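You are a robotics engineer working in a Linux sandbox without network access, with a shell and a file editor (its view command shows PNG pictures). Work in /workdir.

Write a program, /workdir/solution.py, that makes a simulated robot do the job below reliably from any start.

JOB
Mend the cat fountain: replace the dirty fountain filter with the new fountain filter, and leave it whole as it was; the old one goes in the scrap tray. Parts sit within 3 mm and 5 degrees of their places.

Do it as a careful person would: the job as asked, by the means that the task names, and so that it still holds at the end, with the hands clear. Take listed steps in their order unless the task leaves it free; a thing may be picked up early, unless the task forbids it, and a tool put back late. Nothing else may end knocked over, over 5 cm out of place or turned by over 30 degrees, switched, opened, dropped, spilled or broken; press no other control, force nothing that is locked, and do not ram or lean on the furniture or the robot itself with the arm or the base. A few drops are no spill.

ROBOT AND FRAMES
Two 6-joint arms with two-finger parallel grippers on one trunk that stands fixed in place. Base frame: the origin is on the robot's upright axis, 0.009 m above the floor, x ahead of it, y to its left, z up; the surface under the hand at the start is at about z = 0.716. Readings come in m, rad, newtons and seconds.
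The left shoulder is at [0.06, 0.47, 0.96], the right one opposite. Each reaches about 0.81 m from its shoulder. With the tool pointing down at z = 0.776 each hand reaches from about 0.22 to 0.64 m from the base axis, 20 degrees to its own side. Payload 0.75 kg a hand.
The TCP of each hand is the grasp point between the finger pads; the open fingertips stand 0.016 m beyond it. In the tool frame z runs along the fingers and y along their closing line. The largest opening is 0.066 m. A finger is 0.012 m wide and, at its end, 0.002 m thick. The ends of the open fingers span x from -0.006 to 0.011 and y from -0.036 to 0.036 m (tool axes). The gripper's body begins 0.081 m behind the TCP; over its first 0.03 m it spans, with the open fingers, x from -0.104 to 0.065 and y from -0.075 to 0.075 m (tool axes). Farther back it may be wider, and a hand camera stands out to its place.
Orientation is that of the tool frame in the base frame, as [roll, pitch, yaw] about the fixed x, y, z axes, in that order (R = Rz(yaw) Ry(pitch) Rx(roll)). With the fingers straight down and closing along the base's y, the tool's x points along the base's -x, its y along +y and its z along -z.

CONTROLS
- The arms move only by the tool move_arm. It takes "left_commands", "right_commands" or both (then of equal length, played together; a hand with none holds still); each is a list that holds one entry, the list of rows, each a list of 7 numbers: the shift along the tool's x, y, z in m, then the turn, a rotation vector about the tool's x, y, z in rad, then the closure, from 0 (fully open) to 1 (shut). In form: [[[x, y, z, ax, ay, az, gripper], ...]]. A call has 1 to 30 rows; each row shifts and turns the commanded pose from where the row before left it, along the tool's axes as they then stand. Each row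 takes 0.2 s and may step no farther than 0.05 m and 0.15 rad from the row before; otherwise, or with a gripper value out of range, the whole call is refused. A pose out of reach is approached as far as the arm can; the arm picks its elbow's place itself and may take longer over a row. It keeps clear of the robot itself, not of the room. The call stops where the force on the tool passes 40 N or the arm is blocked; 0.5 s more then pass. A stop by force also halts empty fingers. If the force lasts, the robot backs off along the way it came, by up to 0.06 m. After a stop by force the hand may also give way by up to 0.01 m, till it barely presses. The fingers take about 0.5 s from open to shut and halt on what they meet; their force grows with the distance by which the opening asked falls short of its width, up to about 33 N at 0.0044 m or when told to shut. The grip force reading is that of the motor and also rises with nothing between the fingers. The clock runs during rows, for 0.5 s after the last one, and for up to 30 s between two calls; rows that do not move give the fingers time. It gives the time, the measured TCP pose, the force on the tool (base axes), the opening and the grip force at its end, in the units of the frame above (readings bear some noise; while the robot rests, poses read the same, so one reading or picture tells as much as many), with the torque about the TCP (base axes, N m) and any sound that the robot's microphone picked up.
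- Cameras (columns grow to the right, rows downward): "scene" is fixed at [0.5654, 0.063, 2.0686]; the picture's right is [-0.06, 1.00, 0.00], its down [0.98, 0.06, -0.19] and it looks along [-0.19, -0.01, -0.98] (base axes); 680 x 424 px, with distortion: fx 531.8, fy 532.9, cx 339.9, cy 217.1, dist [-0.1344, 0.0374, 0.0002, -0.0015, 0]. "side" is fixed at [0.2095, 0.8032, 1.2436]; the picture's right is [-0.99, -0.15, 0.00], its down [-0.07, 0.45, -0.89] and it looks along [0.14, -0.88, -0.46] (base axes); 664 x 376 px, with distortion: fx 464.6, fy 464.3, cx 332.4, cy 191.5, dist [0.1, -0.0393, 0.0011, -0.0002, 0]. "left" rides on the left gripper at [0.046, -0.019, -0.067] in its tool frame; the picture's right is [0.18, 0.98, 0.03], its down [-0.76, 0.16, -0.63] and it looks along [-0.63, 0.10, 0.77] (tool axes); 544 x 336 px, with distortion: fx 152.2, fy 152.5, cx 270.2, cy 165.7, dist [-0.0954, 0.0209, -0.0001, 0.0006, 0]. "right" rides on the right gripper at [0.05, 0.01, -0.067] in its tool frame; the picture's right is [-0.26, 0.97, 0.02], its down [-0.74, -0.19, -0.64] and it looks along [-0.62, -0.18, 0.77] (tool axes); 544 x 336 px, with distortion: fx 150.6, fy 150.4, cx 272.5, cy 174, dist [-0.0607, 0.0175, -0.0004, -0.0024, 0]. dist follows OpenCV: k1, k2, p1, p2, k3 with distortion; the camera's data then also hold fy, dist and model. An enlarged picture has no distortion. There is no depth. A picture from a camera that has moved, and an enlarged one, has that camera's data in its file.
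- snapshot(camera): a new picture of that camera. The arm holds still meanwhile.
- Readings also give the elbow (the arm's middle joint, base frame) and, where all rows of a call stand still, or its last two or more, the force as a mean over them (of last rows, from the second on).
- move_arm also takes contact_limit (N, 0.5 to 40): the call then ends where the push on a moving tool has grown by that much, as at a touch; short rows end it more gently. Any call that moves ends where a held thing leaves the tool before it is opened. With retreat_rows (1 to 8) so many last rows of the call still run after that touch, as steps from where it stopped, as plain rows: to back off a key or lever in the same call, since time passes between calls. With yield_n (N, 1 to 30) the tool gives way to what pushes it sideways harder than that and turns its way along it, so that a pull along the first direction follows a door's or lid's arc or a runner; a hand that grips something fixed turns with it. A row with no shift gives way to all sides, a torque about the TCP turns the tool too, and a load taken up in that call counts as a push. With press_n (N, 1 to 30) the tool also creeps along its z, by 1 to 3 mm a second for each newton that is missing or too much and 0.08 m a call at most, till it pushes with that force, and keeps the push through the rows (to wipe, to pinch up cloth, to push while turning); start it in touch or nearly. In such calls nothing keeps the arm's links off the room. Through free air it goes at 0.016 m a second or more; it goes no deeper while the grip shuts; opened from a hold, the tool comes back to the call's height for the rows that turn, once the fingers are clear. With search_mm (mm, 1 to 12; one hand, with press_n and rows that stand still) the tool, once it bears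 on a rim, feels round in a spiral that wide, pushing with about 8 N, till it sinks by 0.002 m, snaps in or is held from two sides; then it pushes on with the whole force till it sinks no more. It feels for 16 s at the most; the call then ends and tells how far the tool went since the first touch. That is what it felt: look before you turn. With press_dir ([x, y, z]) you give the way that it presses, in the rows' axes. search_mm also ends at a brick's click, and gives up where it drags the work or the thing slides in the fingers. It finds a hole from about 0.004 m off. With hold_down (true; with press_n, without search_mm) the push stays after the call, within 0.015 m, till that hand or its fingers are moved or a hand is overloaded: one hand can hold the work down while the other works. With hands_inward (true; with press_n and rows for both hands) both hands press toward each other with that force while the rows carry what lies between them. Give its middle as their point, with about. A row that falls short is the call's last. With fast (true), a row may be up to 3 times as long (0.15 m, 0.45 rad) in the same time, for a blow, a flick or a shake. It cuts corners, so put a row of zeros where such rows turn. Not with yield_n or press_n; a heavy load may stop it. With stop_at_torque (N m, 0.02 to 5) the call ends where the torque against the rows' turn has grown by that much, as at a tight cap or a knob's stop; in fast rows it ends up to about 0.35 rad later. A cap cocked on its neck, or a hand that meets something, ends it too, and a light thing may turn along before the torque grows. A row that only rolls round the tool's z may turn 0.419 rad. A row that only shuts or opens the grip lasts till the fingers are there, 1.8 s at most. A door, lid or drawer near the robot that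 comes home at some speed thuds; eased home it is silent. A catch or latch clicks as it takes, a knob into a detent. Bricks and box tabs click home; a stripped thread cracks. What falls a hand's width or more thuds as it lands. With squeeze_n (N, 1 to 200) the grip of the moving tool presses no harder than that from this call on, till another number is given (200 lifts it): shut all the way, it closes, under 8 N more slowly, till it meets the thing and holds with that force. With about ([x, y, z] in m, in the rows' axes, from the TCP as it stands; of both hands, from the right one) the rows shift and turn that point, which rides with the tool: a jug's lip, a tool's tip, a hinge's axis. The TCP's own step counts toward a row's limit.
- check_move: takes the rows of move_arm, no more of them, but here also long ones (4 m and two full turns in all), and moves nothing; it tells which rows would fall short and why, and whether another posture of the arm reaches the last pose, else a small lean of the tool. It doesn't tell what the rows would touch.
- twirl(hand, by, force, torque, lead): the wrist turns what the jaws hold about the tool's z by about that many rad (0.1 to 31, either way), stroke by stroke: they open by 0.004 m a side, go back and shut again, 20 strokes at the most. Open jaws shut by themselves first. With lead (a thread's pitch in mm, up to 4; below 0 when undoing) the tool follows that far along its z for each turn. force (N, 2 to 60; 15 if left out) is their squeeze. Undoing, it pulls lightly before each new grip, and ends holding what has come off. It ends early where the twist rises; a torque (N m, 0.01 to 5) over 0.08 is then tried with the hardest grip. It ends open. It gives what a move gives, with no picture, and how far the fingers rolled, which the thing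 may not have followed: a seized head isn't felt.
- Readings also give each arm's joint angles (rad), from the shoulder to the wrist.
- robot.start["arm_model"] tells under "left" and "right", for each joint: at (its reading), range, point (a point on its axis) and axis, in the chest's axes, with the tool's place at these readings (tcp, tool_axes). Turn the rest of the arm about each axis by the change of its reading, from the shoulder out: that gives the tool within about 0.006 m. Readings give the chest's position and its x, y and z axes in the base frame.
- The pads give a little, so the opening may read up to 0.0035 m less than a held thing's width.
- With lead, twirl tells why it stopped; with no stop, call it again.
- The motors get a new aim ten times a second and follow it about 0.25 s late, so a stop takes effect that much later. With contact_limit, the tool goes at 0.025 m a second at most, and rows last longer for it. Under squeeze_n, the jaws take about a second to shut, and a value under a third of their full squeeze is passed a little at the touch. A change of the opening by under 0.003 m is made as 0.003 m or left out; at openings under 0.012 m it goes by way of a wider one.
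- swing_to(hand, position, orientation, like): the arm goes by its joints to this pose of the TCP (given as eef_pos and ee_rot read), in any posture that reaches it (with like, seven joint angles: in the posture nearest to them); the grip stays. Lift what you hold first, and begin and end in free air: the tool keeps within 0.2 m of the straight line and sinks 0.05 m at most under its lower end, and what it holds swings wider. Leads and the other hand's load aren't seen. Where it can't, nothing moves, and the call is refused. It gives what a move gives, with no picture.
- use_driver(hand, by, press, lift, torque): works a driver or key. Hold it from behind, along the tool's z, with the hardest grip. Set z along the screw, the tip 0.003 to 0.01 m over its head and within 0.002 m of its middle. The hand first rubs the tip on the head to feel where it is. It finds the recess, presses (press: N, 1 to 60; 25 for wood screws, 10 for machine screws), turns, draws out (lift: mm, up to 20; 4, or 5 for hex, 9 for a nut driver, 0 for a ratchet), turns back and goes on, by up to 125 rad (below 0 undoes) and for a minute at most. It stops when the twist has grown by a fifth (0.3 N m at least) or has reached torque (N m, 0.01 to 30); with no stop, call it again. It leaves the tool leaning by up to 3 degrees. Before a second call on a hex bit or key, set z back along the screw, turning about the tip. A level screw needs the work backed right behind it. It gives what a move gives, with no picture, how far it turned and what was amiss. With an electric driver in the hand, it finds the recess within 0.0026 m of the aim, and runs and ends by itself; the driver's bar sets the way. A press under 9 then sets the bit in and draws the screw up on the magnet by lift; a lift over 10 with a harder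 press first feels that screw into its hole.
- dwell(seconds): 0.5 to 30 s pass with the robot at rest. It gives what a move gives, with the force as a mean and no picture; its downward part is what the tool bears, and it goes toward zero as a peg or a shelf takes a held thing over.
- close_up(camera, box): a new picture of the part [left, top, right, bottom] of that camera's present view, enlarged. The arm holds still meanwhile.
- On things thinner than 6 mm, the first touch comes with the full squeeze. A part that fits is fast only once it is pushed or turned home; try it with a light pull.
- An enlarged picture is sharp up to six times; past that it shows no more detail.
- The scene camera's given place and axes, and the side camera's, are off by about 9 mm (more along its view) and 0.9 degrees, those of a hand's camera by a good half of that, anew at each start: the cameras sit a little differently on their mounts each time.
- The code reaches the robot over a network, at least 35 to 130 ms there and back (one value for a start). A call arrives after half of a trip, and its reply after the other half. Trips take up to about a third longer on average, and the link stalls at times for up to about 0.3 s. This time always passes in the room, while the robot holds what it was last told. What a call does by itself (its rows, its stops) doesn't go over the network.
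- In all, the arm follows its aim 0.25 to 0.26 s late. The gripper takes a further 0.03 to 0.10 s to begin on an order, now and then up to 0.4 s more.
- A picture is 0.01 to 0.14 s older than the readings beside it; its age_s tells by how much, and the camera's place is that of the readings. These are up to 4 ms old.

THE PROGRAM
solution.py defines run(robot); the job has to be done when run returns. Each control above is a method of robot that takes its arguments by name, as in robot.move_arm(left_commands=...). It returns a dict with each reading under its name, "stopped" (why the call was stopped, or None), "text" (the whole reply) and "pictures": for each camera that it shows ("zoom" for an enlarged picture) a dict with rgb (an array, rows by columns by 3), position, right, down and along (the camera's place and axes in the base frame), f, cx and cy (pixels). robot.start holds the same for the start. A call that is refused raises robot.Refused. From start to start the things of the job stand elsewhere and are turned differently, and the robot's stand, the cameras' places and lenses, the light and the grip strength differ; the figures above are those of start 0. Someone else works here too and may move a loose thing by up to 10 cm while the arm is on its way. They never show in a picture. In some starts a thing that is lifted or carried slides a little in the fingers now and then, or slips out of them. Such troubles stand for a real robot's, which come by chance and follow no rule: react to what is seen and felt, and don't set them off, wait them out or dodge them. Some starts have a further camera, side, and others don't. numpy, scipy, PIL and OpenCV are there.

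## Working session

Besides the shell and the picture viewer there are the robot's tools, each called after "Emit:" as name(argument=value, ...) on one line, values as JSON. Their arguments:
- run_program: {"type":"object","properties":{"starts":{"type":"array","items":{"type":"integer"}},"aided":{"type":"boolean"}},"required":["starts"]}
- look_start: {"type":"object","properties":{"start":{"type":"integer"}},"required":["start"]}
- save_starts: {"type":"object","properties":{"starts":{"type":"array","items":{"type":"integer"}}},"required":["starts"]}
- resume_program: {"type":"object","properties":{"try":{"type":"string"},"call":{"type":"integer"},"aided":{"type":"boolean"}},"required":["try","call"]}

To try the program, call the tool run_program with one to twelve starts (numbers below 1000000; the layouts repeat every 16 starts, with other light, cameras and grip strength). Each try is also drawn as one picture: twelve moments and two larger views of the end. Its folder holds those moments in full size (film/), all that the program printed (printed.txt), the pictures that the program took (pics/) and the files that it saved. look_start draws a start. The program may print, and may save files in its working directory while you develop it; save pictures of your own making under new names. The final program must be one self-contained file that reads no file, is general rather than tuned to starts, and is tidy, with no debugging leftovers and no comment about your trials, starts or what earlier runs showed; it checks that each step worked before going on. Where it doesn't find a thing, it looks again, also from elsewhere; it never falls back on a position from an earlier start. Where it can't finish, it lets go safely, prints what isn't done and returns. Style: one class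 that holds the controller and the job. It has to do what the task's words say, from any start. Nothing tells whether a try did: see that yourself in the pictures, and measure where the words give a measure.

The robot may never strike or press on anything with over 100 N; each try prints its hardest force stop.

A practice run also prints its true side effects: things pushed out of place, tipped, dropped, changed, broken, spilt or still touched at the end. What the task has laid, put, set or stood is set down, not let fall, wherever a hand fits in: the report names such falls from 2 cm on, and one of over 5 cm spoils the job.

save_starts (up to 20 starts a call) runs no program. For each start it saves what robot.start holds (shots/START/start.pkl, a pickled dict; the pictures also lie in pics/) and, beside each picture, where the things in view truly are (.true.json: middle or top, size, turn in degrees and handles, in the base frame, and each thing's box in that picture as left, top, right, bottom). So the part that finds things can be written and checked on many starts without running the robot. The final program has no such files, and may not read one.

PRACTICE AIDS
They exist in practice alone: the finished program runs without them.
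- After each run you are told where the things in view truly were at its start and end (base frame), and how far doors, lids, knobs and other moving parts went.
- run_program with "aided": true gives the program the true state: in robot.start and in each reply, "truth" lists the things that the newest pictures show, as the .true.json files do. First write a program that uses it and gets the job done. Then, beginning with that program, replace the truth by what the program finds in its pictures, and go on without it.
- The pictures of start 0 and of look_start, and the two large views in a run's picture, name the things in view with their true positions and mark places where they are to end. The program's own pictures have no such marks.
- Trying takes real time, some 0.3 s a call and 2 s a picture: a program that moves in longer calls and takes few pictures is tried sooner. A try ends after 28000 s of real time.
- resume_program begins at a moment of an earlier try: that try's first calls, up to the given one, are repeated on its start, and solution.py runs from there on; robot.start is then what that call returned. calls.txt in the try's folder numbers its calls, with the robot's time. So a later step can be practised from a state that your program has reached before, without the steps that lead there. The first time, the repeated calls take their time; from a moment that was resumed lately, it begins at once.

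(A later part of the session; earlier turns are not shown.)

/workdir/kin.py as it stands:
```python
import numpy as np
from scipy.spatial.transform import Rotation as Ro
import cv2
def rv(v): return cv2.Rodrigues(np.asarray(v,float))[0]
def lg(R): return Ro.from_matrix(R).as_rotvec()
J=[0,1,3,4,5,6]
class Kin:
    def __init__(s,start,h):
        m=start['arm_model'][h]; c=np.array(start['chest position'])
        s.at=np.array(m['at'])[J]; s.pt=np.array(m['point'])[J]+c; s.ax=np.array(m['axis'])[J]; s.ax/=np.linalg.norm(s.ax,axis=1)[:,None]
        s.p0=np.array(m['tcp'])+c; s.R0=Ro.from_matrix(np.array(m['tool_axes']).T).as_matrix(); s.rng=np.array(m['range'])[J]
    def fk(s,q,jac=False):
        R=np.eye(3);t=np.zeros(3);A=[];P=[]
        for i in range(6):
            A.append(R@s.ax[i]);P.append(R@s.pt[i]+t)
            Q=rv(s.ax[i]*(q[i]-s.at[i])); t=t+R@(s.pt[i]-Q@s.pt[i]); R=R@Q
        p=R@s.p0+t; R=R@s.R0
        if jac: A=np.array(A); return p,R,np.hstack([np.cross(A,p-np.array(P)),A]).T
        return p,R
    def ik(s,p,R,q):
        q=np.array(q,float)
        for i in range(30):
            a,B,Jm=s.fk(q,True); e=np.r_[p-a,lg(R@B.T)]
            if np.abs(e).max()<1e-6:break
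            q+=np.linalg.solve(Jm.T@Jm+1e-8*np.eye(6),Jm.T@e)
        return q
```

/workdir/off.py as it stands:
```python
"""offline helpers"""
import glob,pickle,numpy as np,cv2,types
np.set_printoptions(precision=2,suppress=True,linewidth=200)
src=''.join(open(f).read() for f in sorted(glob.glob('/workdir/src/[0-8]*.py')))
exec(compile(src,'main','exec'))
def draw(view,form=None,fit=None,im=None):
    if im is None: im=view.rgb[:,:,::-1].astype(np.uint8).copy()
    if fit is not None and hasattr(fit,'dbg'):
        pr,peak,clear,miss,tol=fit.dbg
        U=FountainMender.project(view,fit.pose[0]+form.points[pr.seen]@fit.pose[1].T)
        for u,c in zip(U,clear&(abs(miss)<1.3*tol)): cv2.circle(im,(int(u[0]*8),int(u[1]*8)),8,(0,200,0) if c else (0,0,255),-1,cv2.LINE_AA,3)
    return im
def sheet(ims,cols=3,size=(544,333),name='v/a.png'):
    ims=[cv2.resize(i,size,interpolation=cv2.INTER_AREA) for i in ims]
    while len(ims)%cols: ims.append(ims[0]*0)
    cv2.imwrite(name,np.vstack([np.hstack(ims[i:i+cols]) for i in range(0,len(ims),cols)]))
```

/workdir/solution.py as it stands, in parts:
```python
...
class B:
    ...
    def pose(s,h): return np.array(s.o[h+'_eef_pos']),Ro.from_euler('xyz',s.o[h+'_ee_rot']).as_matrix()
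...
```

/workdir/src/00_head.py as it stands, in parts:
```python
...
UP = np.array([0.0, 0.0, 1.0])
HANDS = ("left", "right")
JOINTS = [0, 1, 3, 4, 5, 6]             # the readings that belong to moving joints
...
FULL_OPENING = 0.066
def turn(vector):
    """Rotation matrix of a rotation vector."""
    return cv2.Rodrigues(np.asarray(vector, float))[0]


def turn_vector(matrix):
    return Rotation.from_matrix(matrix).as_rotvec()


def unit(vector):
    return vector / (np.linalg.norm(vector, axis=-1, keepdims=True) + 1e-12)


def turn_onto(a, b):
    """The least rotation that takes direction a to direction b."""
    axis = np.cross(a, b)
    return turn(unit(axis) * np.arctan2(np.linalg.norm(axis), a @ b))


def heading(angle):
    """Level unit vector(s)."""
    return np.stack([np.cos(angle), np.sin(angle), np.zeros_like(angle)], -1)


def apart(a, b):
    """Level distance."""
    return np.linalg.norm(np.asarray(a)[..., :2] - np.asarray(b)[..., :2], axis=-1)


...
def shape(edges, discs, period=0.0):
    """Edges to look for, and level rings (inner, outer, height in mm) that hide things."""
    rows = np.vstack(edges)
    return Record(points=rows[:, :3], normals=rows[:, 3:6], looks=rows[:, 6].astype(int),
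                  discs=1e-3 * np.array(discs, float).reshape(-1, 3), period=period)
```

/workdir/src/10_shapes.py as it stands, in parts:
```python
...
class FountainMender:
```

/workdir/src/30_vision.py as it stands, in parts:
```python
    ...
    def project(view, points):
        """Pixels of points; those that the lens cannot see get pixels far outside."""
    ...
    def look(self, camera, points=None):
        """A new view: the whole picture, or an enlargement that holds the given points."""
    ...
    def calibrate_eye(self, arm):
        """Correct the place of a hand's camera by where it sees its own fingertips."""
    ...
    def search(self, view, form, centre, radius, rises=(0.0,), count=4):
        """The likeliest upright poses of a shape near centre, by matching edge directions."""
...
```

View /workdir/v/a.png

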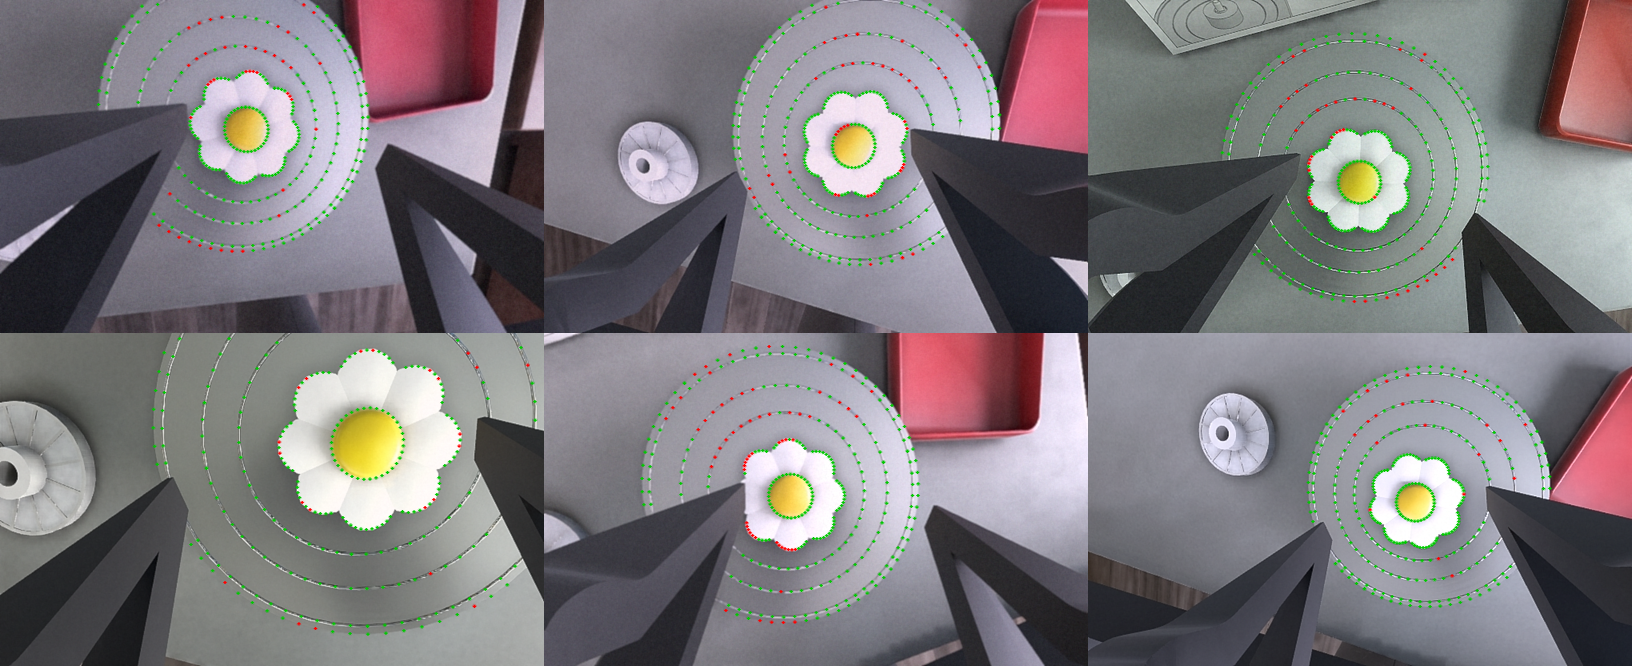

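```bash
cd /workdir && cat > src/20_motion.py <<'EOF'
    """Controller of both arms and the job that they do."""

    def __init__(self, robot):
        self.robot = robot
        self.readings = dict(robot.start)
        self.scene_shift = np.zeros(3)
        self.arms = {name: self.make_arm(name) for name in HANDS}

    # ------------------------------------------------------------------ kinematics

    def make_arm(self, name):
        start = self.robot.start
        model, chest = start["arm_model"][name], np.array(start["chest position"])
        arm = Record(name=name, zero=np.array(model["at"])[JOINTS], limits=np.array(model["range"])[JOINTS],
                     pivots=np.array(model["point"])[JOINTS] + chest, axes=unit(np.array(model["axis"])[JOINTS]),
                     tcp=np.array(model["tcp"]) + chest,
                     tool_axes=Rotation.from_matrix(np.array(model["tool_axes"]).T).as_matrix(),
                     skew=np.eye(3),         # turns the tool as read into the tool as seen
                     trim=np.zeros((3, 6)),  # learnt lag of each joint, by its way of moving
                     closure=0.0, load=None)
        arm.shoulder = arm.pivots[1]
        position, rotation = arm.aim = self.read_pose(arm)
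        camera = start["pictures"][name]
        arm.eye = rotation.T @ (np.array(camera["position"]) - position)
        arm.eye_axes = np.array([camera[key] for key in ("right", "down", "along")]) @ rotation
        return arm

    def read_pose(self, arm):
        return (np.array(self.readings[arm.name + "_eef_pos"]),
                Rotation.from_euler("xyz", self.readings[arm.name + "_ee_rot"]).as_matrix())

    def tool_pose(self, arm):
        position, rotation = self.read_pose(arm)
        return position, arm.skew @ rotation

    def joints(self, arm):
        return np.array(self.readings[arm.name + "_joint angles"])[JOINTS]

    def opening(self, arm):
        return self.readings[arm.name + "_gripper_width"]

    def force(self, arm):
        return np.array(self.readings[arm.name + "_contact_force"])

    @staticmethod
    def forward(arm, joints):
        """Tool position, tool rotation and Jacobian."""
        rotation, shift, axes, pivots = np.eye(3), np.zeros(3), [], []
        for axis, pivot, angle in zip(arm.axes, arm.pivots, joints - arm.zero):
            axes.append(rotation @ axis)
            pivots.append(rotation @ pivot + shift)
            rotation = rotation @ turn(axis * angle)
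            shift = pivots[-1] - rotation @ pivot
        position = rotation @ arm.tcp + shift
        jacobian = np.hstack([np.cross(axes, position - np.array(pivots)), axes]).T
        return position, rotation @ arm.tool_axes, jacobian

    def inverse(self, arm, position, rotation, joints):
        """The joint angles for a pose that are next to the given ones, or None."""
        for _ in range(40):
            at, axes, jacobian = self.forward(arm, joints)
            miss = np.r_[position - at, cv2.Rodrigues(rotation @ axes.T)[0].ravel()]
            if np.abs(miss).max() < 2e-5:
                return joints
            step = np.linalg.solve(jacobian.T @ jacobian + 1e-6 * np.eye(6), jacobian.T @ miss)
            joints = joints + step * min(1.0, 0.4 / np.abs(step).max())
        return None

    # ------------------------------------------------------------------ motion

    def send(self, arm, poses, **options):
        """Command the tool through poses; True if nothing stopped it."""
        rows, trail = [], [arm.aim]
        for position, rotation in poses:
            start, axes = trail[-1]
            shift, twist = position - start, turn_vector(axes.T @ rotation)
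            pieces = int(max(np.linalg.norm(shift) / 0.048, np.linalg.norm(twist) / 0.145)) + 1
            for k in range(1, pieces + 1):
                rows.append([float(v) for v in (*(trail[-1][1].T @ shift / pieces), *(twist / pieces), arm.closure)])
                trail.append((start + shift * k / pieces, axes @ turn(twist * k / pieces)))
        for first in range(0, len(rows), 30):
            self.readings.update(self.robot.move_arm(**{arm.name + "_commands": [rows[first:first + 30]]}, **options))
            if self.readings["stopped"]:
                arm.aim = self.read_pose(arm)
                return False
        arm.aim = trail[-1]
        return True

    def lag(self, arm, joints, ways):
        """How far the joints rest from their command, through sag and through friction."""
        lever = apart(self.forward(arm, joints)[0], arm.shoulder)
        sag = 1e-3 * np.array([0, 45 * lever, 7, 1, 1.5, 0])
        friction = 1e-3 * np.array([2.7, 7 + 26 * lever, 10, 3.5, 5, 3.5])
        return sag - ways * friction + arm.trim[ways, np.arange(6)]

    def move(self, arm, position, rotation=None, speed=0.12, free=True):
        """Go straight to a pose, leading each joint by its lag; in free air the lag is learnt."""
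        start, axes = self.read_pose(arm)
        twist = np.zeros(3) if rotation is None else turn_vector(axes.T @ arm.skew.T @ rotation)
        count = int(max(np.linalg.norm(position - start) / (0.2 * speed), np.linalg.norm(twist) / 0.09)) + 1
        shares = np.linspace(0, 1, count + 1)
        path = [self.joints(arm)]
        for share in shares - 0.1 * np.sin(2 * np.pi * shares):
            path.append(self.inverse(arm, start + share * (position - start), axes @ turn(share * twist), path[-1]))
            if path[-1] is None:
                raise Trouble(f"the {arm.name} hand cannot reach {np.round(position, 2)}")
        path = np.array(path[1:])
        ways = (np.sign(np.diff(path, axis=0)) * (np.ptp(path, axis=0) > 0.0008)).astype(int)
        poses = [self.forward(arm, joints - self.lag(arm, joints, way))[:2]
                 for joints, way in zip(path, [ways[0], *ways])]
        if not self.send(arm, poses):
            return False
        reached = self.inverse(arm, *self.read_pose(arm), path[-1])
        if free and reached is not None:
            arm.trim[ways[-1], np.arange(6)] += 0.5 * np.abs(ways[-1]) * np.clip(reached - path[-1], -0.006, 0.006)
            arm.trim = np.clip(arm.trim, -0.012, 0.012)
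        return True

    def set_jaws(self, arm, opening):
        arm.closure = float(np.clip(1 - opening / FULL_OPENING, 0, 1))
        return self.send(arm, [arm.aim] * 2)

    def swing(self, arm, position, rotation, joints):
        """Go by the joints to a pose in free air, in the posture nearest to the given one."""
        self.readings.update(self.robot.swing_to(
            hand=arm.name, position=position.tolist(), like=np.insert(joints, 2, 0.0).tolist(),
            orientation=Rotation.from_matrix(rotation).as_euler("xyz").tolist()))
        arm.aim = self.read_pose(arm) if self.readings["stopped"] else (position, rotation)
EOF
cat >> src/00_head.py <<'EOF'

def attitude(azimuth, lean):
    """Tool rotation with the camera toward azimuth and the fingers leaning out that way."""
    x = heading(azimuth) * np.cos(lean) + UP * np.sin(lean)
    z = heading(azimuth) * np.sin(lean) - UP * np.cos(lean)
    return np.column_stack([x, np.cross(z, x), z])


Trouble = RuntimeError

EOF
cat > dev.py <<'EOF'

# ---------------------------------------------------------------- development only
import pickle
np.set_printoptions(precision=1,suppress=True,linewidth=200)
class Dev(FountainMender):
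    def __init__(s,robot):
        s.views=[]; s.T={}; s.lines=[]; s.tag=''
        FountainMender.__init__(s,robot); s.truth(robot.start)
    def truth(s,o):
        if o.get('truth'): s.T.update({k['name']:k for k in o['truth']})
    def say(s,*a): s.lines.append('%.1f '%s.readings['time']+' '.join(str(x) for x in a))
    def make_view(s,camera,picture):
        v=FountainMender.make_view(s,camera,picture)
        if picture is not s.robot.start['pictures'].get(camera):
            v.n=len(s.views); v.tag=s.tag; v.fits=[]; s.views.append(v); v.time=s.readings['time']
            if camera in HANDS: v.tool=s.tool_pose(s.arms[camera])
        return v
    def fit(s,view,form,pose,spread,reach):
        r=FountainMender.fit(s,view,form,pose,spread,reach)
        name=[k for k,v in globals().items() if v is form]
        if hasattr(view,'fits'): view.fits.append(Record(name=name[0] if name else '?',form=form,pose=pose,spread=spread,reach=reach,r=r))
        return r
    def move(s,arm,position,rotation=None,*a,**k):
        p0,R0=s.tool_pose(arm)
        r=FountainMender.move(s,arm,position,rotation,*a,**k); p,R=s.tool_pose(arm)
        s.say('  mv',arm.name[0],'by',(position-p0)*1e3,'err',(p-position)*1e3,'%.1f'%np.degrees(np.linalg.norm(turn_vector(R@(R0 if rotation is None else rotation).T))),'F',s.force(arm),'w %.1f'%(s.opening(arm)*1e3),s.readings['stopped'] or '')
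        return r
    def set_jaws(s,arm,o,*a,**k):
        p0=s.tool_pose(arm)[0]; r=FountainMender.set_jaws(s,arm,o,*a,**k)
        s.say('  jaws',arm.name[0],'w %.1f'%(s.opening(arm)*1e3),s.readings[arm.name+'_grasp_force'],'moved',(s.tool_pose(arm)[0]-p0)*1e3,'F',s.force(arm),s.readings['stopped'] or ''); return r
    def spy(s,P,r=0.06):
        cam='side' if 'side' in s.robot.start['pictures'] else 'scene'
        w=FountainMender.make_view(s,cam,s.robot.start['pictures'][cam]); u=s.project(w,P); h=r*w.f/np.linalg.norm(P-w.place); H,W=w.rgb.shape[:2]
        u=np.clip(u,[h,h],[W-h,H-h])
        o=s.robot.close_up(camera=cam,box=[int(u[0]-h),int(u[1]-h),int(u[0]+h),int(u[1]+h)]); s.truth(o); v=s.make_view(cam,o['pictures']['zoom']); v.tag='spy '+s.tag; return v
    def tr(s,n):
        t=[v for k,v in s.T.items() if n in k][0]; return np.r_[t['centre'][:2],t['foot_top_z'][0]],t
    def save(s):
        open('log.txt','w').write('\n'.join(s.lines)+'\n')
        for v in s.views: v.rgb=v.rgb.astype(np.uint8)
        pickle.dump(s.views,open('views.pkl','wb'))
def run(robot):
    s=Dev(robot)
    try: main(s)
    finally: s.save()
EOF
cat > e4.py <<'EOF'
def main(s):
    for a in s.arms.values():
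        s.calibrate_eye(a); s.move(a,np.r_[.27,a.shoulder[1]*1.1,1.06],attitude(np.pi,0))
    a=s.arms['left']; C,t=s.tr('basin'); lean=np.radians(28)
    def att(P): return attitude(np.arctan2(*(P-a.shoulder)[1::-1])+.45,lean)
    def see(form,c,R=np.eye(3),rad=.03):
        v=s.look(a.name,c+form.points*[1.2,1.2,1]); P=s.search(v,form,c,rad,(-.008,0,.008),1)
        r=s.fit(v,form,P[0],[.003,.003,.006,.06,.06,.1],.008)
        E=turn_onto(r.pose[1][:,2],UP); p=s.tool_pose(a)[0]; a.skew=E@a.skew; c2=p+E@(r.pose[0]-p)
        s.say('see',v.n,'%.2f'%r.support,(c2-c)*1e3,np.degrees(turn_vector(a.skew))); return c2
    def tell(n):
        s.spy(s.tool_pose(a)[0]); s.say(n,*[(k,v) for k,v in s.tr(n)[1].items() if k in('centre','yaw','tilt')],'basin',*[v for k,v in s.tr('basin')[1].items() if k in('centre','yaw','tilt')])
    def pick(form,c,h,G,n,rise):
        R=att(c)
        for d in(.06,.02,0.0):
            s.move(a,c+(h+d)*UP-R@G,R,.12 if d>.03 else .05); c=see(form,c)
        s.move(a,c+h*UP-R@G,R); s.move(a,c+h*UP-R@G,R)
        s.set_jaws(a,0); tell(n); s.look(a.name,c+form.points)
        p=s.tool_pose(a)[0]
        for d in(.003,.006,.01,.015,.025,rise): s.move(a,p+d*UP,R,.04,False)
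        tell(n); s.look(a.name,c+form.points)
    def put(c,h,G,n):
        R=att(c); p=c+h*UP-R@G
        s.move(a,np.r_[p[:2],s.tool_pose(a)[0][2]],R); s.look('scene',C+COVER.points*1.4); s.spy(C+.07*UP,.07)
        s.move(a,p+.012*UP,R)
        for d in(.004,0,-.003): s.move(a,p+d*UP,R,.03,False)
        s.set_jaws(a,.066); tell(n); s.move(a,p+.03*UP,R); s.look(a.name,c+COVER.points*(1 if 'cov' in n else .5)); s.move(a,np.r_[p[:2],C[2]+.18],R)
    s.swing(a,C+.22*UP,att(C),np.array([1,.4,1.5,.3,.8,2.4]))
    s.say(s.joints(a))
    G=np.array([.0045,0,.010]); GF=np.array([.004,0,.006])
    pick(WHOLE,C,.122,GF,'flower',.05); put(np.r_[.42,.33,C[2]],.026,GF,'flower')
    pick(COVER,C+.069*UP,.020,G,'cover',.06); put(np.r_[.31,.43,C[2]],.020,G,'cover')
    R=att(C)
    for z in(.2,.16,.12):
        s.move(a,C+z*UP,R); s.look(a.name,C+COVER.points+.06*UP)
    s.look(a.name,C+FILTER.points+.04*UP)
    s.truth(s.robot.snapshot(camera='left')); s.say(s.tr('dirty')[1])
EOF
cat > show.py <<'EOF'
import sys
from off import *
V=pickle.load(open(sys.argv[1]+'/views.pkl','rb'))
sel=eval('np.r_['+sys.argv[2]+']') if len(sys.argv)>2 else range(len(V))
cols=int(sys.argv[3]) if len(sys.argv)>3 else 4; w=int(sys.argv[4]) if len(sys.argv)>4 else 400
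ims=[]
for i in sel:
    if i>=len(V): continue
    v=V[i]; im=draw(v)
    if len(sys.argv)<=5:
        for f in v.fits: draw(v,f.form,f.r,im)
    cv2.putText(im,f'{v.n} {v.camera} {v.tag} '+' '.join('%.2f'%f.r.support for f in v.fits),(4,18),0,.6,(0,255,255),2); ims.append(im)
sheet(ims,cols,(w,int(w*.612)))
EOF
cat src/*.py dev.py e4.py > solution.py
```

```text
(no output)
```

Emit:
run_program(starts=[5], aided=true)

```text
start 5: the program crashed; ended at 54 s after 38 calls; force stops 4, the hardest at 47 N; side effects: none; picture: runs/007_start5/film.png
truly, at the start (base frame, m): cat fountain basin middle [0.355, -0.015, 0.774], turned -110.0 degrees; new fountain filter middle [0.372, 0.199, 0.734], turned 22.0 degrees; fountain cover middle [0.355, -0.015, 0.802], turned -110.0 degrees; flower spout middle [0.355, -0.015, 0.832], turned -110.0 degrees; scrap top [0.408, -0.198, 0.724], turned -107.0 degrees; leaflet middle [0.596, 0.077, 0.816], turned -89.0 degrees; scrap tray middle [0.408, -0.198, 0.735], turned -107.0 degrees
truly, at the end (base frame, m): cat fountain basin middle [0.435, 0.325, 0.774], turned -68.0 degrees; new fountain filter middle [0.354, 0.444, 0.734], turned 44.0 degrees; fountain cover middle [0.435, 0.326, 0.802], turned -68.0 degrees; flower spout middle [0.435, 0.325, 0.832], turned -72.0 degrees; scrap top [0.408, -0.198, 0.724], turned -107.0 degrees; scrap tray middle [0.408, -0.198, 0.735], turned -107.0 degrees; leaflet middle [0.596, 0.077, 0.816], turned -89.0 degrees
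Traceback (most recent call last):
  File "solution.py", line 507, in run
    try: main(s)
         ~~~~^^^
  File "solution.py", line 540, in main
    pick(COVER,C+.069*UP,.020,G,'cover',.06); put(np.r_[.31,.43,C[2]],.020,G,'cover')
    ~~~~^^^^^^^^^^^^^^^^^^^^^^^^^^^^^^^^^^^^
  File "solution.py", line 524, in pick
    s.move(a,c+(h+d)*UP-R@G,R,.12 if d>.03 else .05); c=see(form,c)
                                                        ~~~^^^^^^^^
  File "solution.py", line 516, in see
    r=s.fit(v,form,P[0],[.003,.003,.006,.06,.06,.1],.008)
                   ~^^^
IndexError: list index out of range
```

```bash
cd /workdir && cat runs/007_start5/log.txt | tr -s ' ' | cut -c1-230; python3 show.py runs/007_start5 2:26
```

```text
4.5 mv l by [-62.1 393.1 22.4] err [0.2 0.3 2.6] 1.5 F [-9.4 -3.5 -8.5] w 66.1 
9.3 mv r by [ 0.3 -410.3 -15.8] err [ 0.3 -1. 0.9] 1.4 F [-8. 3. -7.3] w 66.1 
13.2 [ 1.1 0.5 1.4 2.8 -0.9 0.7]
14.4 mv l by [ -4.9 -1. -26.8] err [-0.1 0.2 -2.6] 0.4 F [ 2.3 -3.2 6. ] w 66.1 
14.4 see 2 0.87 [ 6.4 -5. 1.2] [ 1.2 -0.6 0. ]
16.3 mv l by [ 6.4 -5.2 -36.1] err [-1.9 0.4 -1.1] 0.1 F [ 1.8 -4. 6.8] w 66.1 
16.3 see 3 0.91 [ 0.6 0.4 -0.1] [ 1.3 -0.5 -0. ]
17.8 mv l by [ 2.5 -0. -19.1] err [-0.4 -0.2 -0.1] 0.2 F [ 1.4 -5.1 5.8] w 66.1 
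17.8 see 4 0.90 [ 0.3 -0.2 -0. ] [ 1.4 -0.6 -0. ]
19.1 mv l by [ 0.7 -0. 0.1] err [-0.8 -0.2 -1.6] 0.3 F [ 6.2 -12.8 -0.9] w 66.1 
20.1 mv l by [0.8 0.2 1.6] err [-0.3 0.3 0.2] 0.3 F [-1.4 3. -8.3] w 66.1 
21.7 jaws l w 52.8 28.9 moved [ 0.9 -0.3 1.3] F [ 2.1 -7.7 -1.6] 
21.7 flower ('centre', [0.355, -0.014, 0.832]) ('yaw', -110.0) ('tilt', 0) basin [0.355, -0.014, 0.774] -110.0 0
23.0 mv l by [0. 0. 3.] err [-0.1 0.2 -2.9] 0.6 F [ 2.8 -6.8 -6.6] w 52.8 
24.0 mv l by [ 0.1 -0.2 5.9] err [-0.4 0.7 -5.7] 0.6 F [ 4.1 -5.4 -7.7] w 52.8 
25.2 mv l by [ 0.4 -0.7 9.7] err [ -1.4 2.5 -10. ] 1.0 F [ 0.7 0.4 -10.1] w 52.8 
26.4 mv l by [ 1.4 -2.5 15. ] err [ -2.3 3.7 -14.8] 1.6 F [ 3.4 -3. -12.5] w 52.8 
28.1 mv l by [ 2.3 -3.7 24.8] err [ -3.5 6.4 -23.9] 3.0 F [ 0.7 0.8 -16.3] w 52.8 
30.3 mv l by [ 3.5 -6.4 48.9] err [ -5. 8.9 -43. ] 5.2 F [ 5.3 -7.4 -29.9] w 52.8 
30.3 flower ('centre', [0.35, -0.005, 0.838]) ('yaw', -109.0) ('tilt', 2) basin [0.351, -0.003, 0.78] -109.0 2
34.8 mv l by [ 61.2 337. 0. ] err [-3. 0.3 -7.6] 1.4 F [ 16.3 -10.4 -14.9] w 52.8 
36.4 mv l by [ 3. -0.3 -86. ] err [10.6 -5.7 72.7] 3.3 F [ 7.3 -2. -11.8] w 50.5 stopped in row 5 (left hand): the force on the tool passed its limit at 47 N (the readings are from after the stop); the commanded pose is now the me
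39.2 mv l by [-10.6 5.7 -80.7] err [21.2 -8.3 71.2] 6.6 F [ 6. -0.2 -6.2] w 48.3 stopped in row 11 (left hand): the force on the tool passed its limit at 40 N (the readings are from after the stop); the commanded pose is now the m
42.1 mv l by [-21.2 8.3 -75.2] err [ 26.7 -10.3 64.3] 8.4 F [ 2. -2.6 -2.1] w 46.0 stopped in row 12 (left hand): the force on the tool passed its limit at 46 N (the readings are from after the stop); the commanded pose is now the
44.5 mv l by [-26.7 10.3 -67.3] err [ 29.2 -11. 66.9] 9.2 F [-0.4 0.5 -0.4] w 46.0 stopped in row 9 (left hand): the force on the tool passed its limit at 44 N (the readings are from after the stop); the commanded pose is now the 
46.1 jaws l w 65.7 0.0 moved [ 0. -2.4 0.9] F [ 1.5 -2.8 1.1] 
46.1 flower ('centre', [0.438, 0.324, 0.832]) ('yaw', -72.0) ('tilt', 0) basin [0.438, 0.324, 0.774] -69.0 0
47.6 mv l by [-29.2 13.4 -34.8] err [ 22.6 -10.5 33.4] 7.6 F [ 6.1 -1.1 17.4] w 65.0 
49.6 mv l by [-22.6 10.5 87.2] err [ 1.6 -0.1 7.8] 1.4 F [ -1.2 -0.6 -10.8] w 66.1 
53.4 mv l by [ -67.6 -339.7 -32.1] err [3.1 1.4 4.9] 0.7 F [-8.5 17.1 0.2] w 66.1 
```

View /workdir/v/a.png

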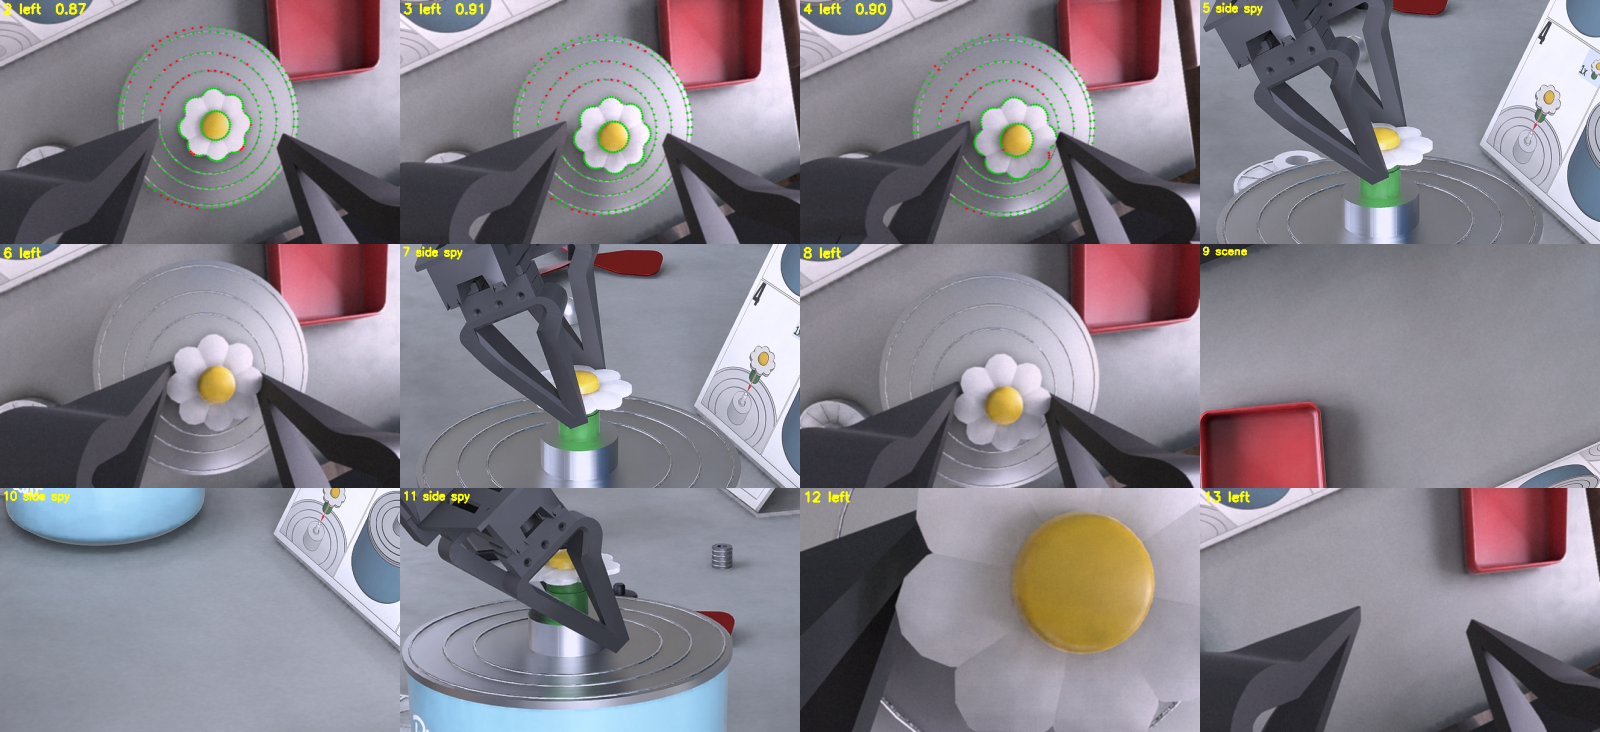

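```bash
cd /workdir && python3 - <<'EOF'
s=open('e4.py').read()
head=s[:s.index('    def pick')].replace('np.radians(28)','0.0').replace('+.45,lean','+1.2,lean')
open('e5h.py','w').write(head)
open('e5.py','w').write(head+'''
    R=att(C); s.move(a,C+.22*UP,R); G=np.array([.002,0,.004]); c=C; h=.122
    for d in(.06,.02,0.0):
        s.move(a,c+(h+d)*UP-R@G,R,.12 if d>.03 else .05); c=see(WHOLE,c)
    s.move(a,c+h*UP-R@G,R); s.set_jaws(a,0); tell('flower')
    for k in range(1,7):
        Q=turn(UP*k*.5)@R; s.move(a,c+h*UP-Q@G,Q,.05,False); s.say(s.readings['left_torque'],s.readings['text'][:60]); tell('flower')
    s.move(a,c+(h+.005)*UP-Q@G,Q,.05,False); tell('flower')
    s.move(a,c+(h)*UP-Q@G,Q,.05,False)
    for k in range(4):
        o=s.robot.twirl(hand='left',by=-6.0,lead=-1.5); s.readings.update(o); s.say([l for l in o['text'].split('\\n') if not l.startswith(('right','chest'))]); tell('flower')
        if s.opening(a)<.055: break
''')
EOF
cat src/*.py dev.py e5.py > solution.py
```

```text
(no output)
```

Emit:
run_program(starts=[15], aided=true)

```text
start 15: the program ran to its end; ended at 94 s after 32 calls; force stops 0; side effects: cf spout is still touched; picture: runs/008_start15/film.png
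truly, at the start (base frame, m): cat fountain basin middle [0.404, 0.126, 0.783], turned -91.0 degrees; new fountain filter middle [0.389, 0.338, 0.743], turned 47.0 degrees; fountain cover middle [0.404, 0.126, 0.812], turned -91.0 degrees; flower spout middle [0.404, 0.126, 0.841], turned -91.0 degrees; scrap top [0.504, -0.116, 0.733], turned -64.0 degrees; scrap tray middle [0.504, -0.116, 0.744], turned -64.0 degrees; leaflet middle [0.71, 0.152, 0.825], turned -76.0 degrees
truly, at the end (base frame, m): cat fountain basin middle [0.405, 0.123, 0.783], turned -43.0 degrees; new fountain filter middle [0.389, 0.338, 0.743], turned 47.0 degrees; fountain cover middle [0.405, 0.123, 0.812], turned -43.0 degrees; flower spout middle [0.406, 0.123, 0.842], turned 167.0 degrees; scrap top [0.504, -0.116, 0.733], turned -64.0 degrees; scrap tray middle [0.504, -0.116, 0.744], turned -64.0 degrees; leaflet middle [0.71, 0.152, 0.825], turned -76.0 degrees
```

```bash
cd /workdir && tail -n +10 runs/008_start15/log.txt | tr -s ' ' | cut -c1-600; python3 show.py runs/008_start15 4,5,8,11:16
```

```text
21.8 mv l by [-0.9 -0. -0.9] err [ 0.5 1. -0.6] 0.2 F [-2.1 0.5 2.7] w 65.9 
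23.4 jaws l w 53.1 29.9 moved [-0.5 -0.1 0.1] F [-8.8 7. -0.4] 
23.4 flower ('centre', [0.403, 0.127, 0.841]) ('yaw', -91.0) ('tilt', 0) basin [0.403, 0.127, 0.783] -91.0 0
25.5 mv l by [ 0.6 -1.7 0.5] err [-0.6 -4.2 -0.8] 0.9 F [-15.1 12.3 -3.5] w 53.1 
25.5 [-0.64, -0.52, -0.15] time: 25.5
left_eef_pos: [0.4048, 0.1254, 0.8547]
left_ee_ro
25.5 flower ('centre', [0.403, 0.121, 0.841]) ('yaw', -63.0) ('tilt', 0) basin [0.403, 0.121, 0.783] -68.0 0
27.6 mv l by [1.5 3.8 0.8] err [-1.7 -3.8 -0.6] 0.9 F [ 9.2 -12.7 -7.2] w 53.1 
27.6 [-0.21, -0.65, -0.22] time: 27.6
left_eef_pos: [0.4046, 0.1254, 0.8549]
left_ee_ro
27.6 flower ('centre', [0.403, 0.121, 0.841]) ('yaw', -35.0) ('tilt', 0) basin [0.403, 0.121, 0.783] -43.0 0
29.8 mv l by [2.7 3.9 0.6] err [-2.3 -3.2 2.6] 0.4 F [ 0.4 -4.1 -7.3] w 53.1 
29.8 [-0.26, -0.13, -0.02] time: 29.8
left_eef_pos: [0.405, 0.1261, 0.8581]
left_ee_rot
29.8 flower ('centre', [0.404, 0.121, 0.845]) ('yaw', -6.0) ('tilt', 1) basin [0.403, 0.121, 0.783] -43.0 0
32.0 mv l by [ 3.1 3.8 -2.6] err [-3. -3.8 0.9] 0.7 F [-2.3 -4. 5.8] w 53.1 
32.0 [0.27, 0.23, -0.09] time: 32.0
left_eef_pos: [0.4051, 0.1261, 0.8564]
left_ee_ro
32.0 flower ('centre', [0.404, 0.121, 0.843]) ('yaw', 23.0) ('tilt', 1) basin [0.403, 0.121, 0.783] -43.0 0
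34.0 mv l by [ 3.4 4.7 -0.9] err [-3.4 -4.2 0.8] 0.6 F [ 1.2 -6.8 -2.6] w 53.1 
34.0 [-0.34, -0.26, -0.06] time: 34.0
left_eef_pos: [0.4051, 0.1266, 0.8563]
left_ee_ro
34.0 flower ('centre', [0.404, 0.122, 0.843]) ('yaw', 51.0) ('tilt', 1) basin [0.404, 0.121, 0.783] -43.0 0
36.1 mv l by [ 3.4 5.1 -0.8] err [-3.3 -4.9 1.5] 0.5 F [ 11.6 -16.8 -3.8] w 53.1 
36.1 [0.2, 0.17, -0.04] time: 36.1
left_eef_pos: [0.4052, 0.1268, 0.857]
left_ee_rot
36.1 flower ('centre', [0.404, 0.122, 0.843]) ('yaw', 80.0) ('tilt', 2) basin [0.404, 0.122, 0.783] -43.0 0
37.2 mv l by [3.3 4.9 3.5] err [-2.5 -4.4 0.6] 0.9 F [ -1.6 -4.4 -10.3] w 53.1 
37.2 flower ('centre', [0.405, 0.122, 0.848]) ('yaw', 80.0) ('tilt', 1) basin [0.404, 0.122, 0.783] -43.0 0
38.2 mv l by [ 2.5 4.4 -5.6] err [-2.7 -4.6 2.6] 0.6 F [-7.4 1.5 4.5] w 53.1 
94.0 ['time: 94.0', 'left_eef_pos: [0.407, 0.1255, 0.8313]', 'left_ee_rot: [3.07, 0.037, -0.8]', 'left_contact_force: [0.9, -2.0, 4.2]', 'left_torque: [-0.04, -0.23, -0.02]', 'left_gripper_width: 0.0461', 'left_grasp_force: 13.0', 'left_joint angles: [0.752, 0.646, 0.0, 1.386, 0.077, 1.15, 3.061]', 'left_elbow: [0.226, 0.3139, 1.1638]', 'fingers rolled: -1.623', 'strokes: 5', 'stopped: the arm has no room for the strokes']
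94.0 flower ('centre', [0.406, 0.123, 0.842]) ('yaw', 167.0) ('tilt', 0) basin [0.405, 0.123, 0.783] -43.0 0
```

View /workdir/v/a.png

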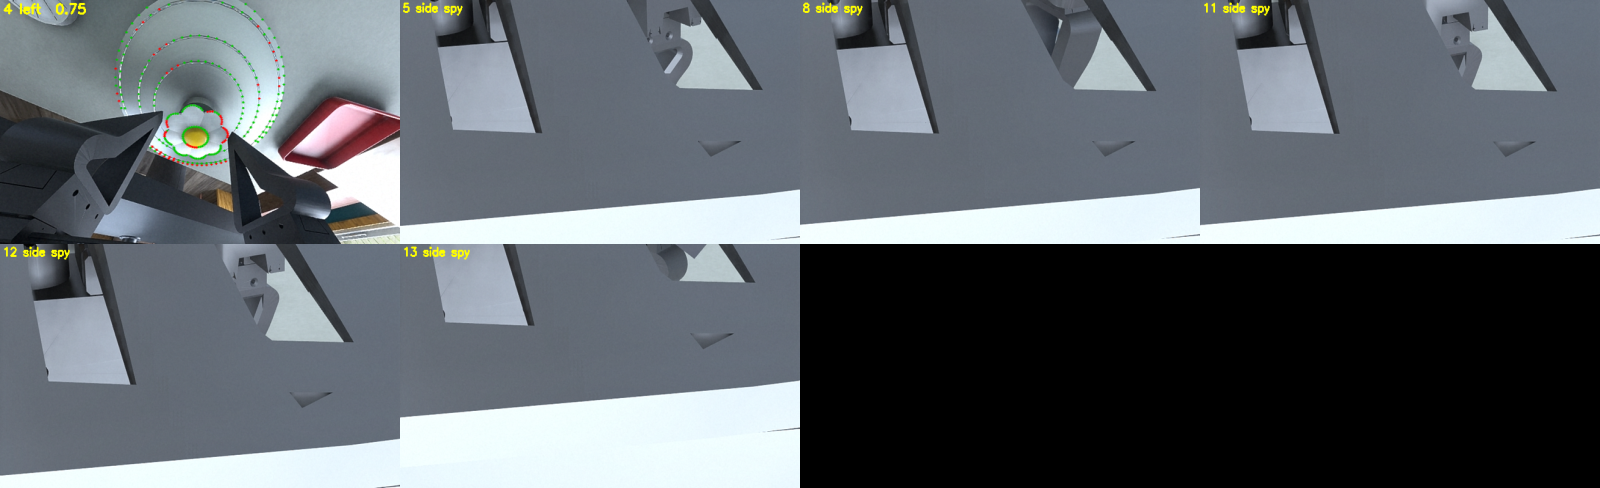

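```bash
cd /workdir && cat > an7.py <<'EOF'
import pickle,glob,numpy as np
from kin import *
np.set_printoptions(precision=1,suppress=True,linewidth=220)
for f,h,sl in [('runs/004_start5/log.pkl','right',slice(9,-8))]+[(f,'left',slice(-11,-5)) for f in sorted(glob.glob('runs/006_*/log.pkl'))][:0]:
    L=pickle.load(open(f,'rb')); K=Kin(L[0]['o'],h); A=[];b=[];A2=[];b2=[]
    for l in L[sl]:
        o=l['o']; q0=np.array(o[h+'_joint angles'])[J]
        q=K.ik(np.array(o[h+'_eef_pos']),Ro.from_euler('xyz',o[h+'_ee_rot']).as_matrix(),q0); c=K.ik(*l['cmd'][h],q0)
        M=np.linalg.inv(K.fk(q,True)[2].T)*(q-c)
        A.append(np.c_[M[:3],np.eye(3)]); b.append(o[h+'_contact_force']); A2.append(np.c_[M[3:],np.eye(3)]); b2.append(o[h+'_torque'])
    for A,b in((A,b),(A2,b2)):
        A=np.vstack(A); b=np.concatenate(b); x=np.linalg.lstsq(A,b,rcond=None)[0]; print(x,np.std((A@x-b).reshape(-1,3),0),np.std(b.reshape(-1,3),0))
    A=[];b=[]
    for l in L[sl]:
        o=l['o']; q0=np.array(o[h+'_joint angles'])[J]
        q=K.ik(np.array(o[h+'_eef_pos']),Ro.from_euler('xyz',o[h+'_ee_rot']).as_matrix(),q0); c=K.ik(*l['cmd'][h],q0)
        A.append(q-c); b.append(K.fk(q,True)[2][:3].T@o[h+'_contact_force'])
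    A=np.array(A);b=np.array(b)
    for j in range(6): print(j,np.polyfit(A[:,j],b[:,j],1),np.corrcoef(A[:,j],b[:,j])[0,1])
EOF
python3 an7.py
cat e5h.py | sed -e "s/lean=0.0/lean=np.radians(20)/; s/+1.2,lean/+.5*sg,lean/; s/a=s.arms\['left'\]; C,t=s.tr('basin');/C,t=s.tr('basin'); a,b=sorted(s.arms.values(),key=lambda a:apart(a.shoulder,C)); sg=np.sign(a.shoulder[1]);/" > e6.py; cat >> e6.py <<'EOF'
    R=att(C); s.swing(a,C+.22*UP,R,np.array([1,.4,1.5,.3,.8,2.4])); G=np.array([.003,0,.004]); c=C; h=.122
    s.say(s.joints(a))
    s.move(a,c+(h+.06)*UP-R@G,R); c=see(WHOLE,c)
    az=np.arctan2(*(C-b.shoulder)[1::-1])-.4*sg; Rb=attitude(az,.7); pb=c-.062*heading(az)+.079*UP-Rb@[0,0,.016]
    s.swing(b,pb+.1*UP-.04*heading(az),Rb,np.array([1,.4,1.5,.3,.8,2.4])); s.say(s.joints(b))
    a,b=b,a; cb=see(WHOLE,c); a,b=b,a; pb+=cb-c
    s.set_jaws(b,.03); s.move(b,pb+.015*UP,Rb); s.move(b,pb+.003*UP,Rb,.04)
    for d in(0,.003,.008,.015,.025): s.move(b,pb-d*UP,Rb,.04,False)
    for d in(.02,0.0):
        s.move(a,c+(h+d)*UP-R@G,R,.05); c=see(WHOLE,c)
    s.move(a,c+h*UP-R@G,R); s.set_jaws(a,0); tell('flower'); p=s.tool_pose(a)[0]
    for d in np.arange(.005,.07,.005):
        if not s.move(a,p+d*UP,R,.04,False) or s.tool_pose(a)[0][2]>p[2]+.005: break
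    s.say([l for l in s.readings['text'].split('\n') if not l.startswith(('right','chest','left'))])
    tell('flower'); s.look(a.name,c+WHOLE.points)
EOF
cat src/*.py dev.py e6.py > solution.py
```

```text
[164.  153.6 232.9 145.4  19.6 -77.3  -1.5  -1.7   5.3] [1.5 2.5 0.9] [ 5.4 10.3  3.6]
[41.5  8.4  7.2  9.6 37.2 -6.8 -0.  -0.1  0. ] [0.1 0.1 0.1] [0.2 0.1 0.1]
0 [153.4   0.3] 0.4731424122925626
1 [59.4 -1.1] 0.32048256034326716
2 [509.9  -2.8] 0.944001139280511
3 [-79.    0.6] -0.7010528896065508
4 [-389.4    0.4] -0.6645331496484902
5 [-0.1 -0. ] -0.17776083710407914
```

Emit:
run_program(starts=[5,1,6], aided=true)

```text
start 5: the program ran to its end; ended at 48 s after 33 calls; force stops 0; side effects: cf spout is still touched; picture: runs/009_start5/film.png
truly, at the start (base frame, m): cat fountain basin middle [0.355, -0.015, 0.774], turned -110.0 degrees; new fountain filter middle [0.372, 0.199, 0.734], turned 22.0 degrees; fountain cover middle [0.355, -0.015, 0.802], turned -110.0 degrees; flower spout middle [0.355, -0.015, 0.832], turned -110.0 degrees; scrap top [0.408, -0.198, 0.724], turned -107.0 degrees; leaflet middle [0.596, 0.077, 0.816], turned -89.0 degrees; scrap tray middle [0.408, -0.198, 0.735], turned -107.0 degrees
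truly, at the end (base frame, m): cat fountain basin middle [0.35, -0.024, 0.779], turned -110.0 degrees; new fountain filter middle [0.372, 0.199, 0.734], turned 22.0 degrees; fountain cover middle [0.35, -0.022, 0.808], turned -110.0 degrees; flower spout middle [0.35, -0.021, 0.837], turned -110.0 degrees; scrap top [0.408, -0.198, 0.724], turned -107.0 degrees; scrap tray middle [0.408, -0.198, 0.735], turned -107.0 degrees; leaflet middle [0.596, 0.077, 0.816], turned -89.0 degrees

start 1: the program ran to its end; ended at 36 s after 28 calls; force stops 0; side effects: cf top is still touched; cf spout is still touched; picture: runs/009_start1/film.png
truly, at the start (base frame, m): cat fountain basin middle [0.435, -0.15, 0.775], turned -90.0 degrees; new fountain filter middle [0.464, 0.003, 0.735], turned 97.0 degrees; fountain cover middle [0.435, -0.15, 0.804], turned -90.0 degrees; flower spout middle [0.435, -0.15, 0.833], turned -90.0 degrees; scrap top [0.356, -0.328, 0.725], turned -95.0 degrees; scrap tray middle [0.356, -0.328, 0.736], turned -95.0 degrees; leaflet middle [0.646, -0.291, 0.817], turned -87.0 degrees; nose cone middle [0.534, 0.346, 0.731], turned -94.0 degrees
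truly, at the end (base frame, m): cat fountain basin middle [0.433, -0.153, 0.775], turned -92.0 degrees; new fountain filter middle [0.464, 0.003, 0.735], turned 97.0 degrees; fountain cover middle [0.433, -0.154, 0.804], turned -92.0 degrees; flower spout middle [0.433, -0.153, 0.838], turned -89.0 degrees; scrap top [0.356, -0.328, 0.725], turned -95.0 degrees; scrap tray middle [0.356, -0.328, 0.736], turned -95.0 degrees; leaflet middle [0.646, -0.291, 0.817], turned -87.0 degrees

start 6: the program ran to its end; ended at 37 s after 29 calls; force stops 0; side effects: cf top is still touched; cf spout is still touched; picture: runs/009_start6/film.png
truly, at the start (base frame, m): cat fountain basin middle [0.377, 0.204, 0.784], turned -74.0 degrees; new fountain filter middle [0.363, 0.378, 0.744], turned -143.0 degrees; fountain cover middle [0.377, 0.204, 0.813], turned -74.0 degrees; flower spout middle [0.377, 0.204, 0.842], turned -74.0 degrees; scrap top [0.447, 0.008, 0.735], turned -88.0 degrees; scrap tray middle [0.447, 0.008, 0.746], turned -88.0 degrees; leaflet middle [0.632, 0.331, 0.827], turned -51.0 degrees
truly, at the end (base frame, m): cat fountain basin middle [0.374, 0.207, 0.784], turned -70.0 degrees; new fountain filter middle [0.363, 0.378, 0.744], turned -143.0 degrees; fountain cover middle [0.375, 0.208, 0.813], turned -70.0 degrees; flower spout middle [0.375, 0.206, 0.85], turned -73.0 degrees; scrap top [0.447, 0.008, 0.735], turned -88.0 degrees; scrap tray middle [0.447, 0.008, 0.746], turned -88.0 degrees; leaflet middle [0.632, 0.331, 0.827], turned -51.0 degrees
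```

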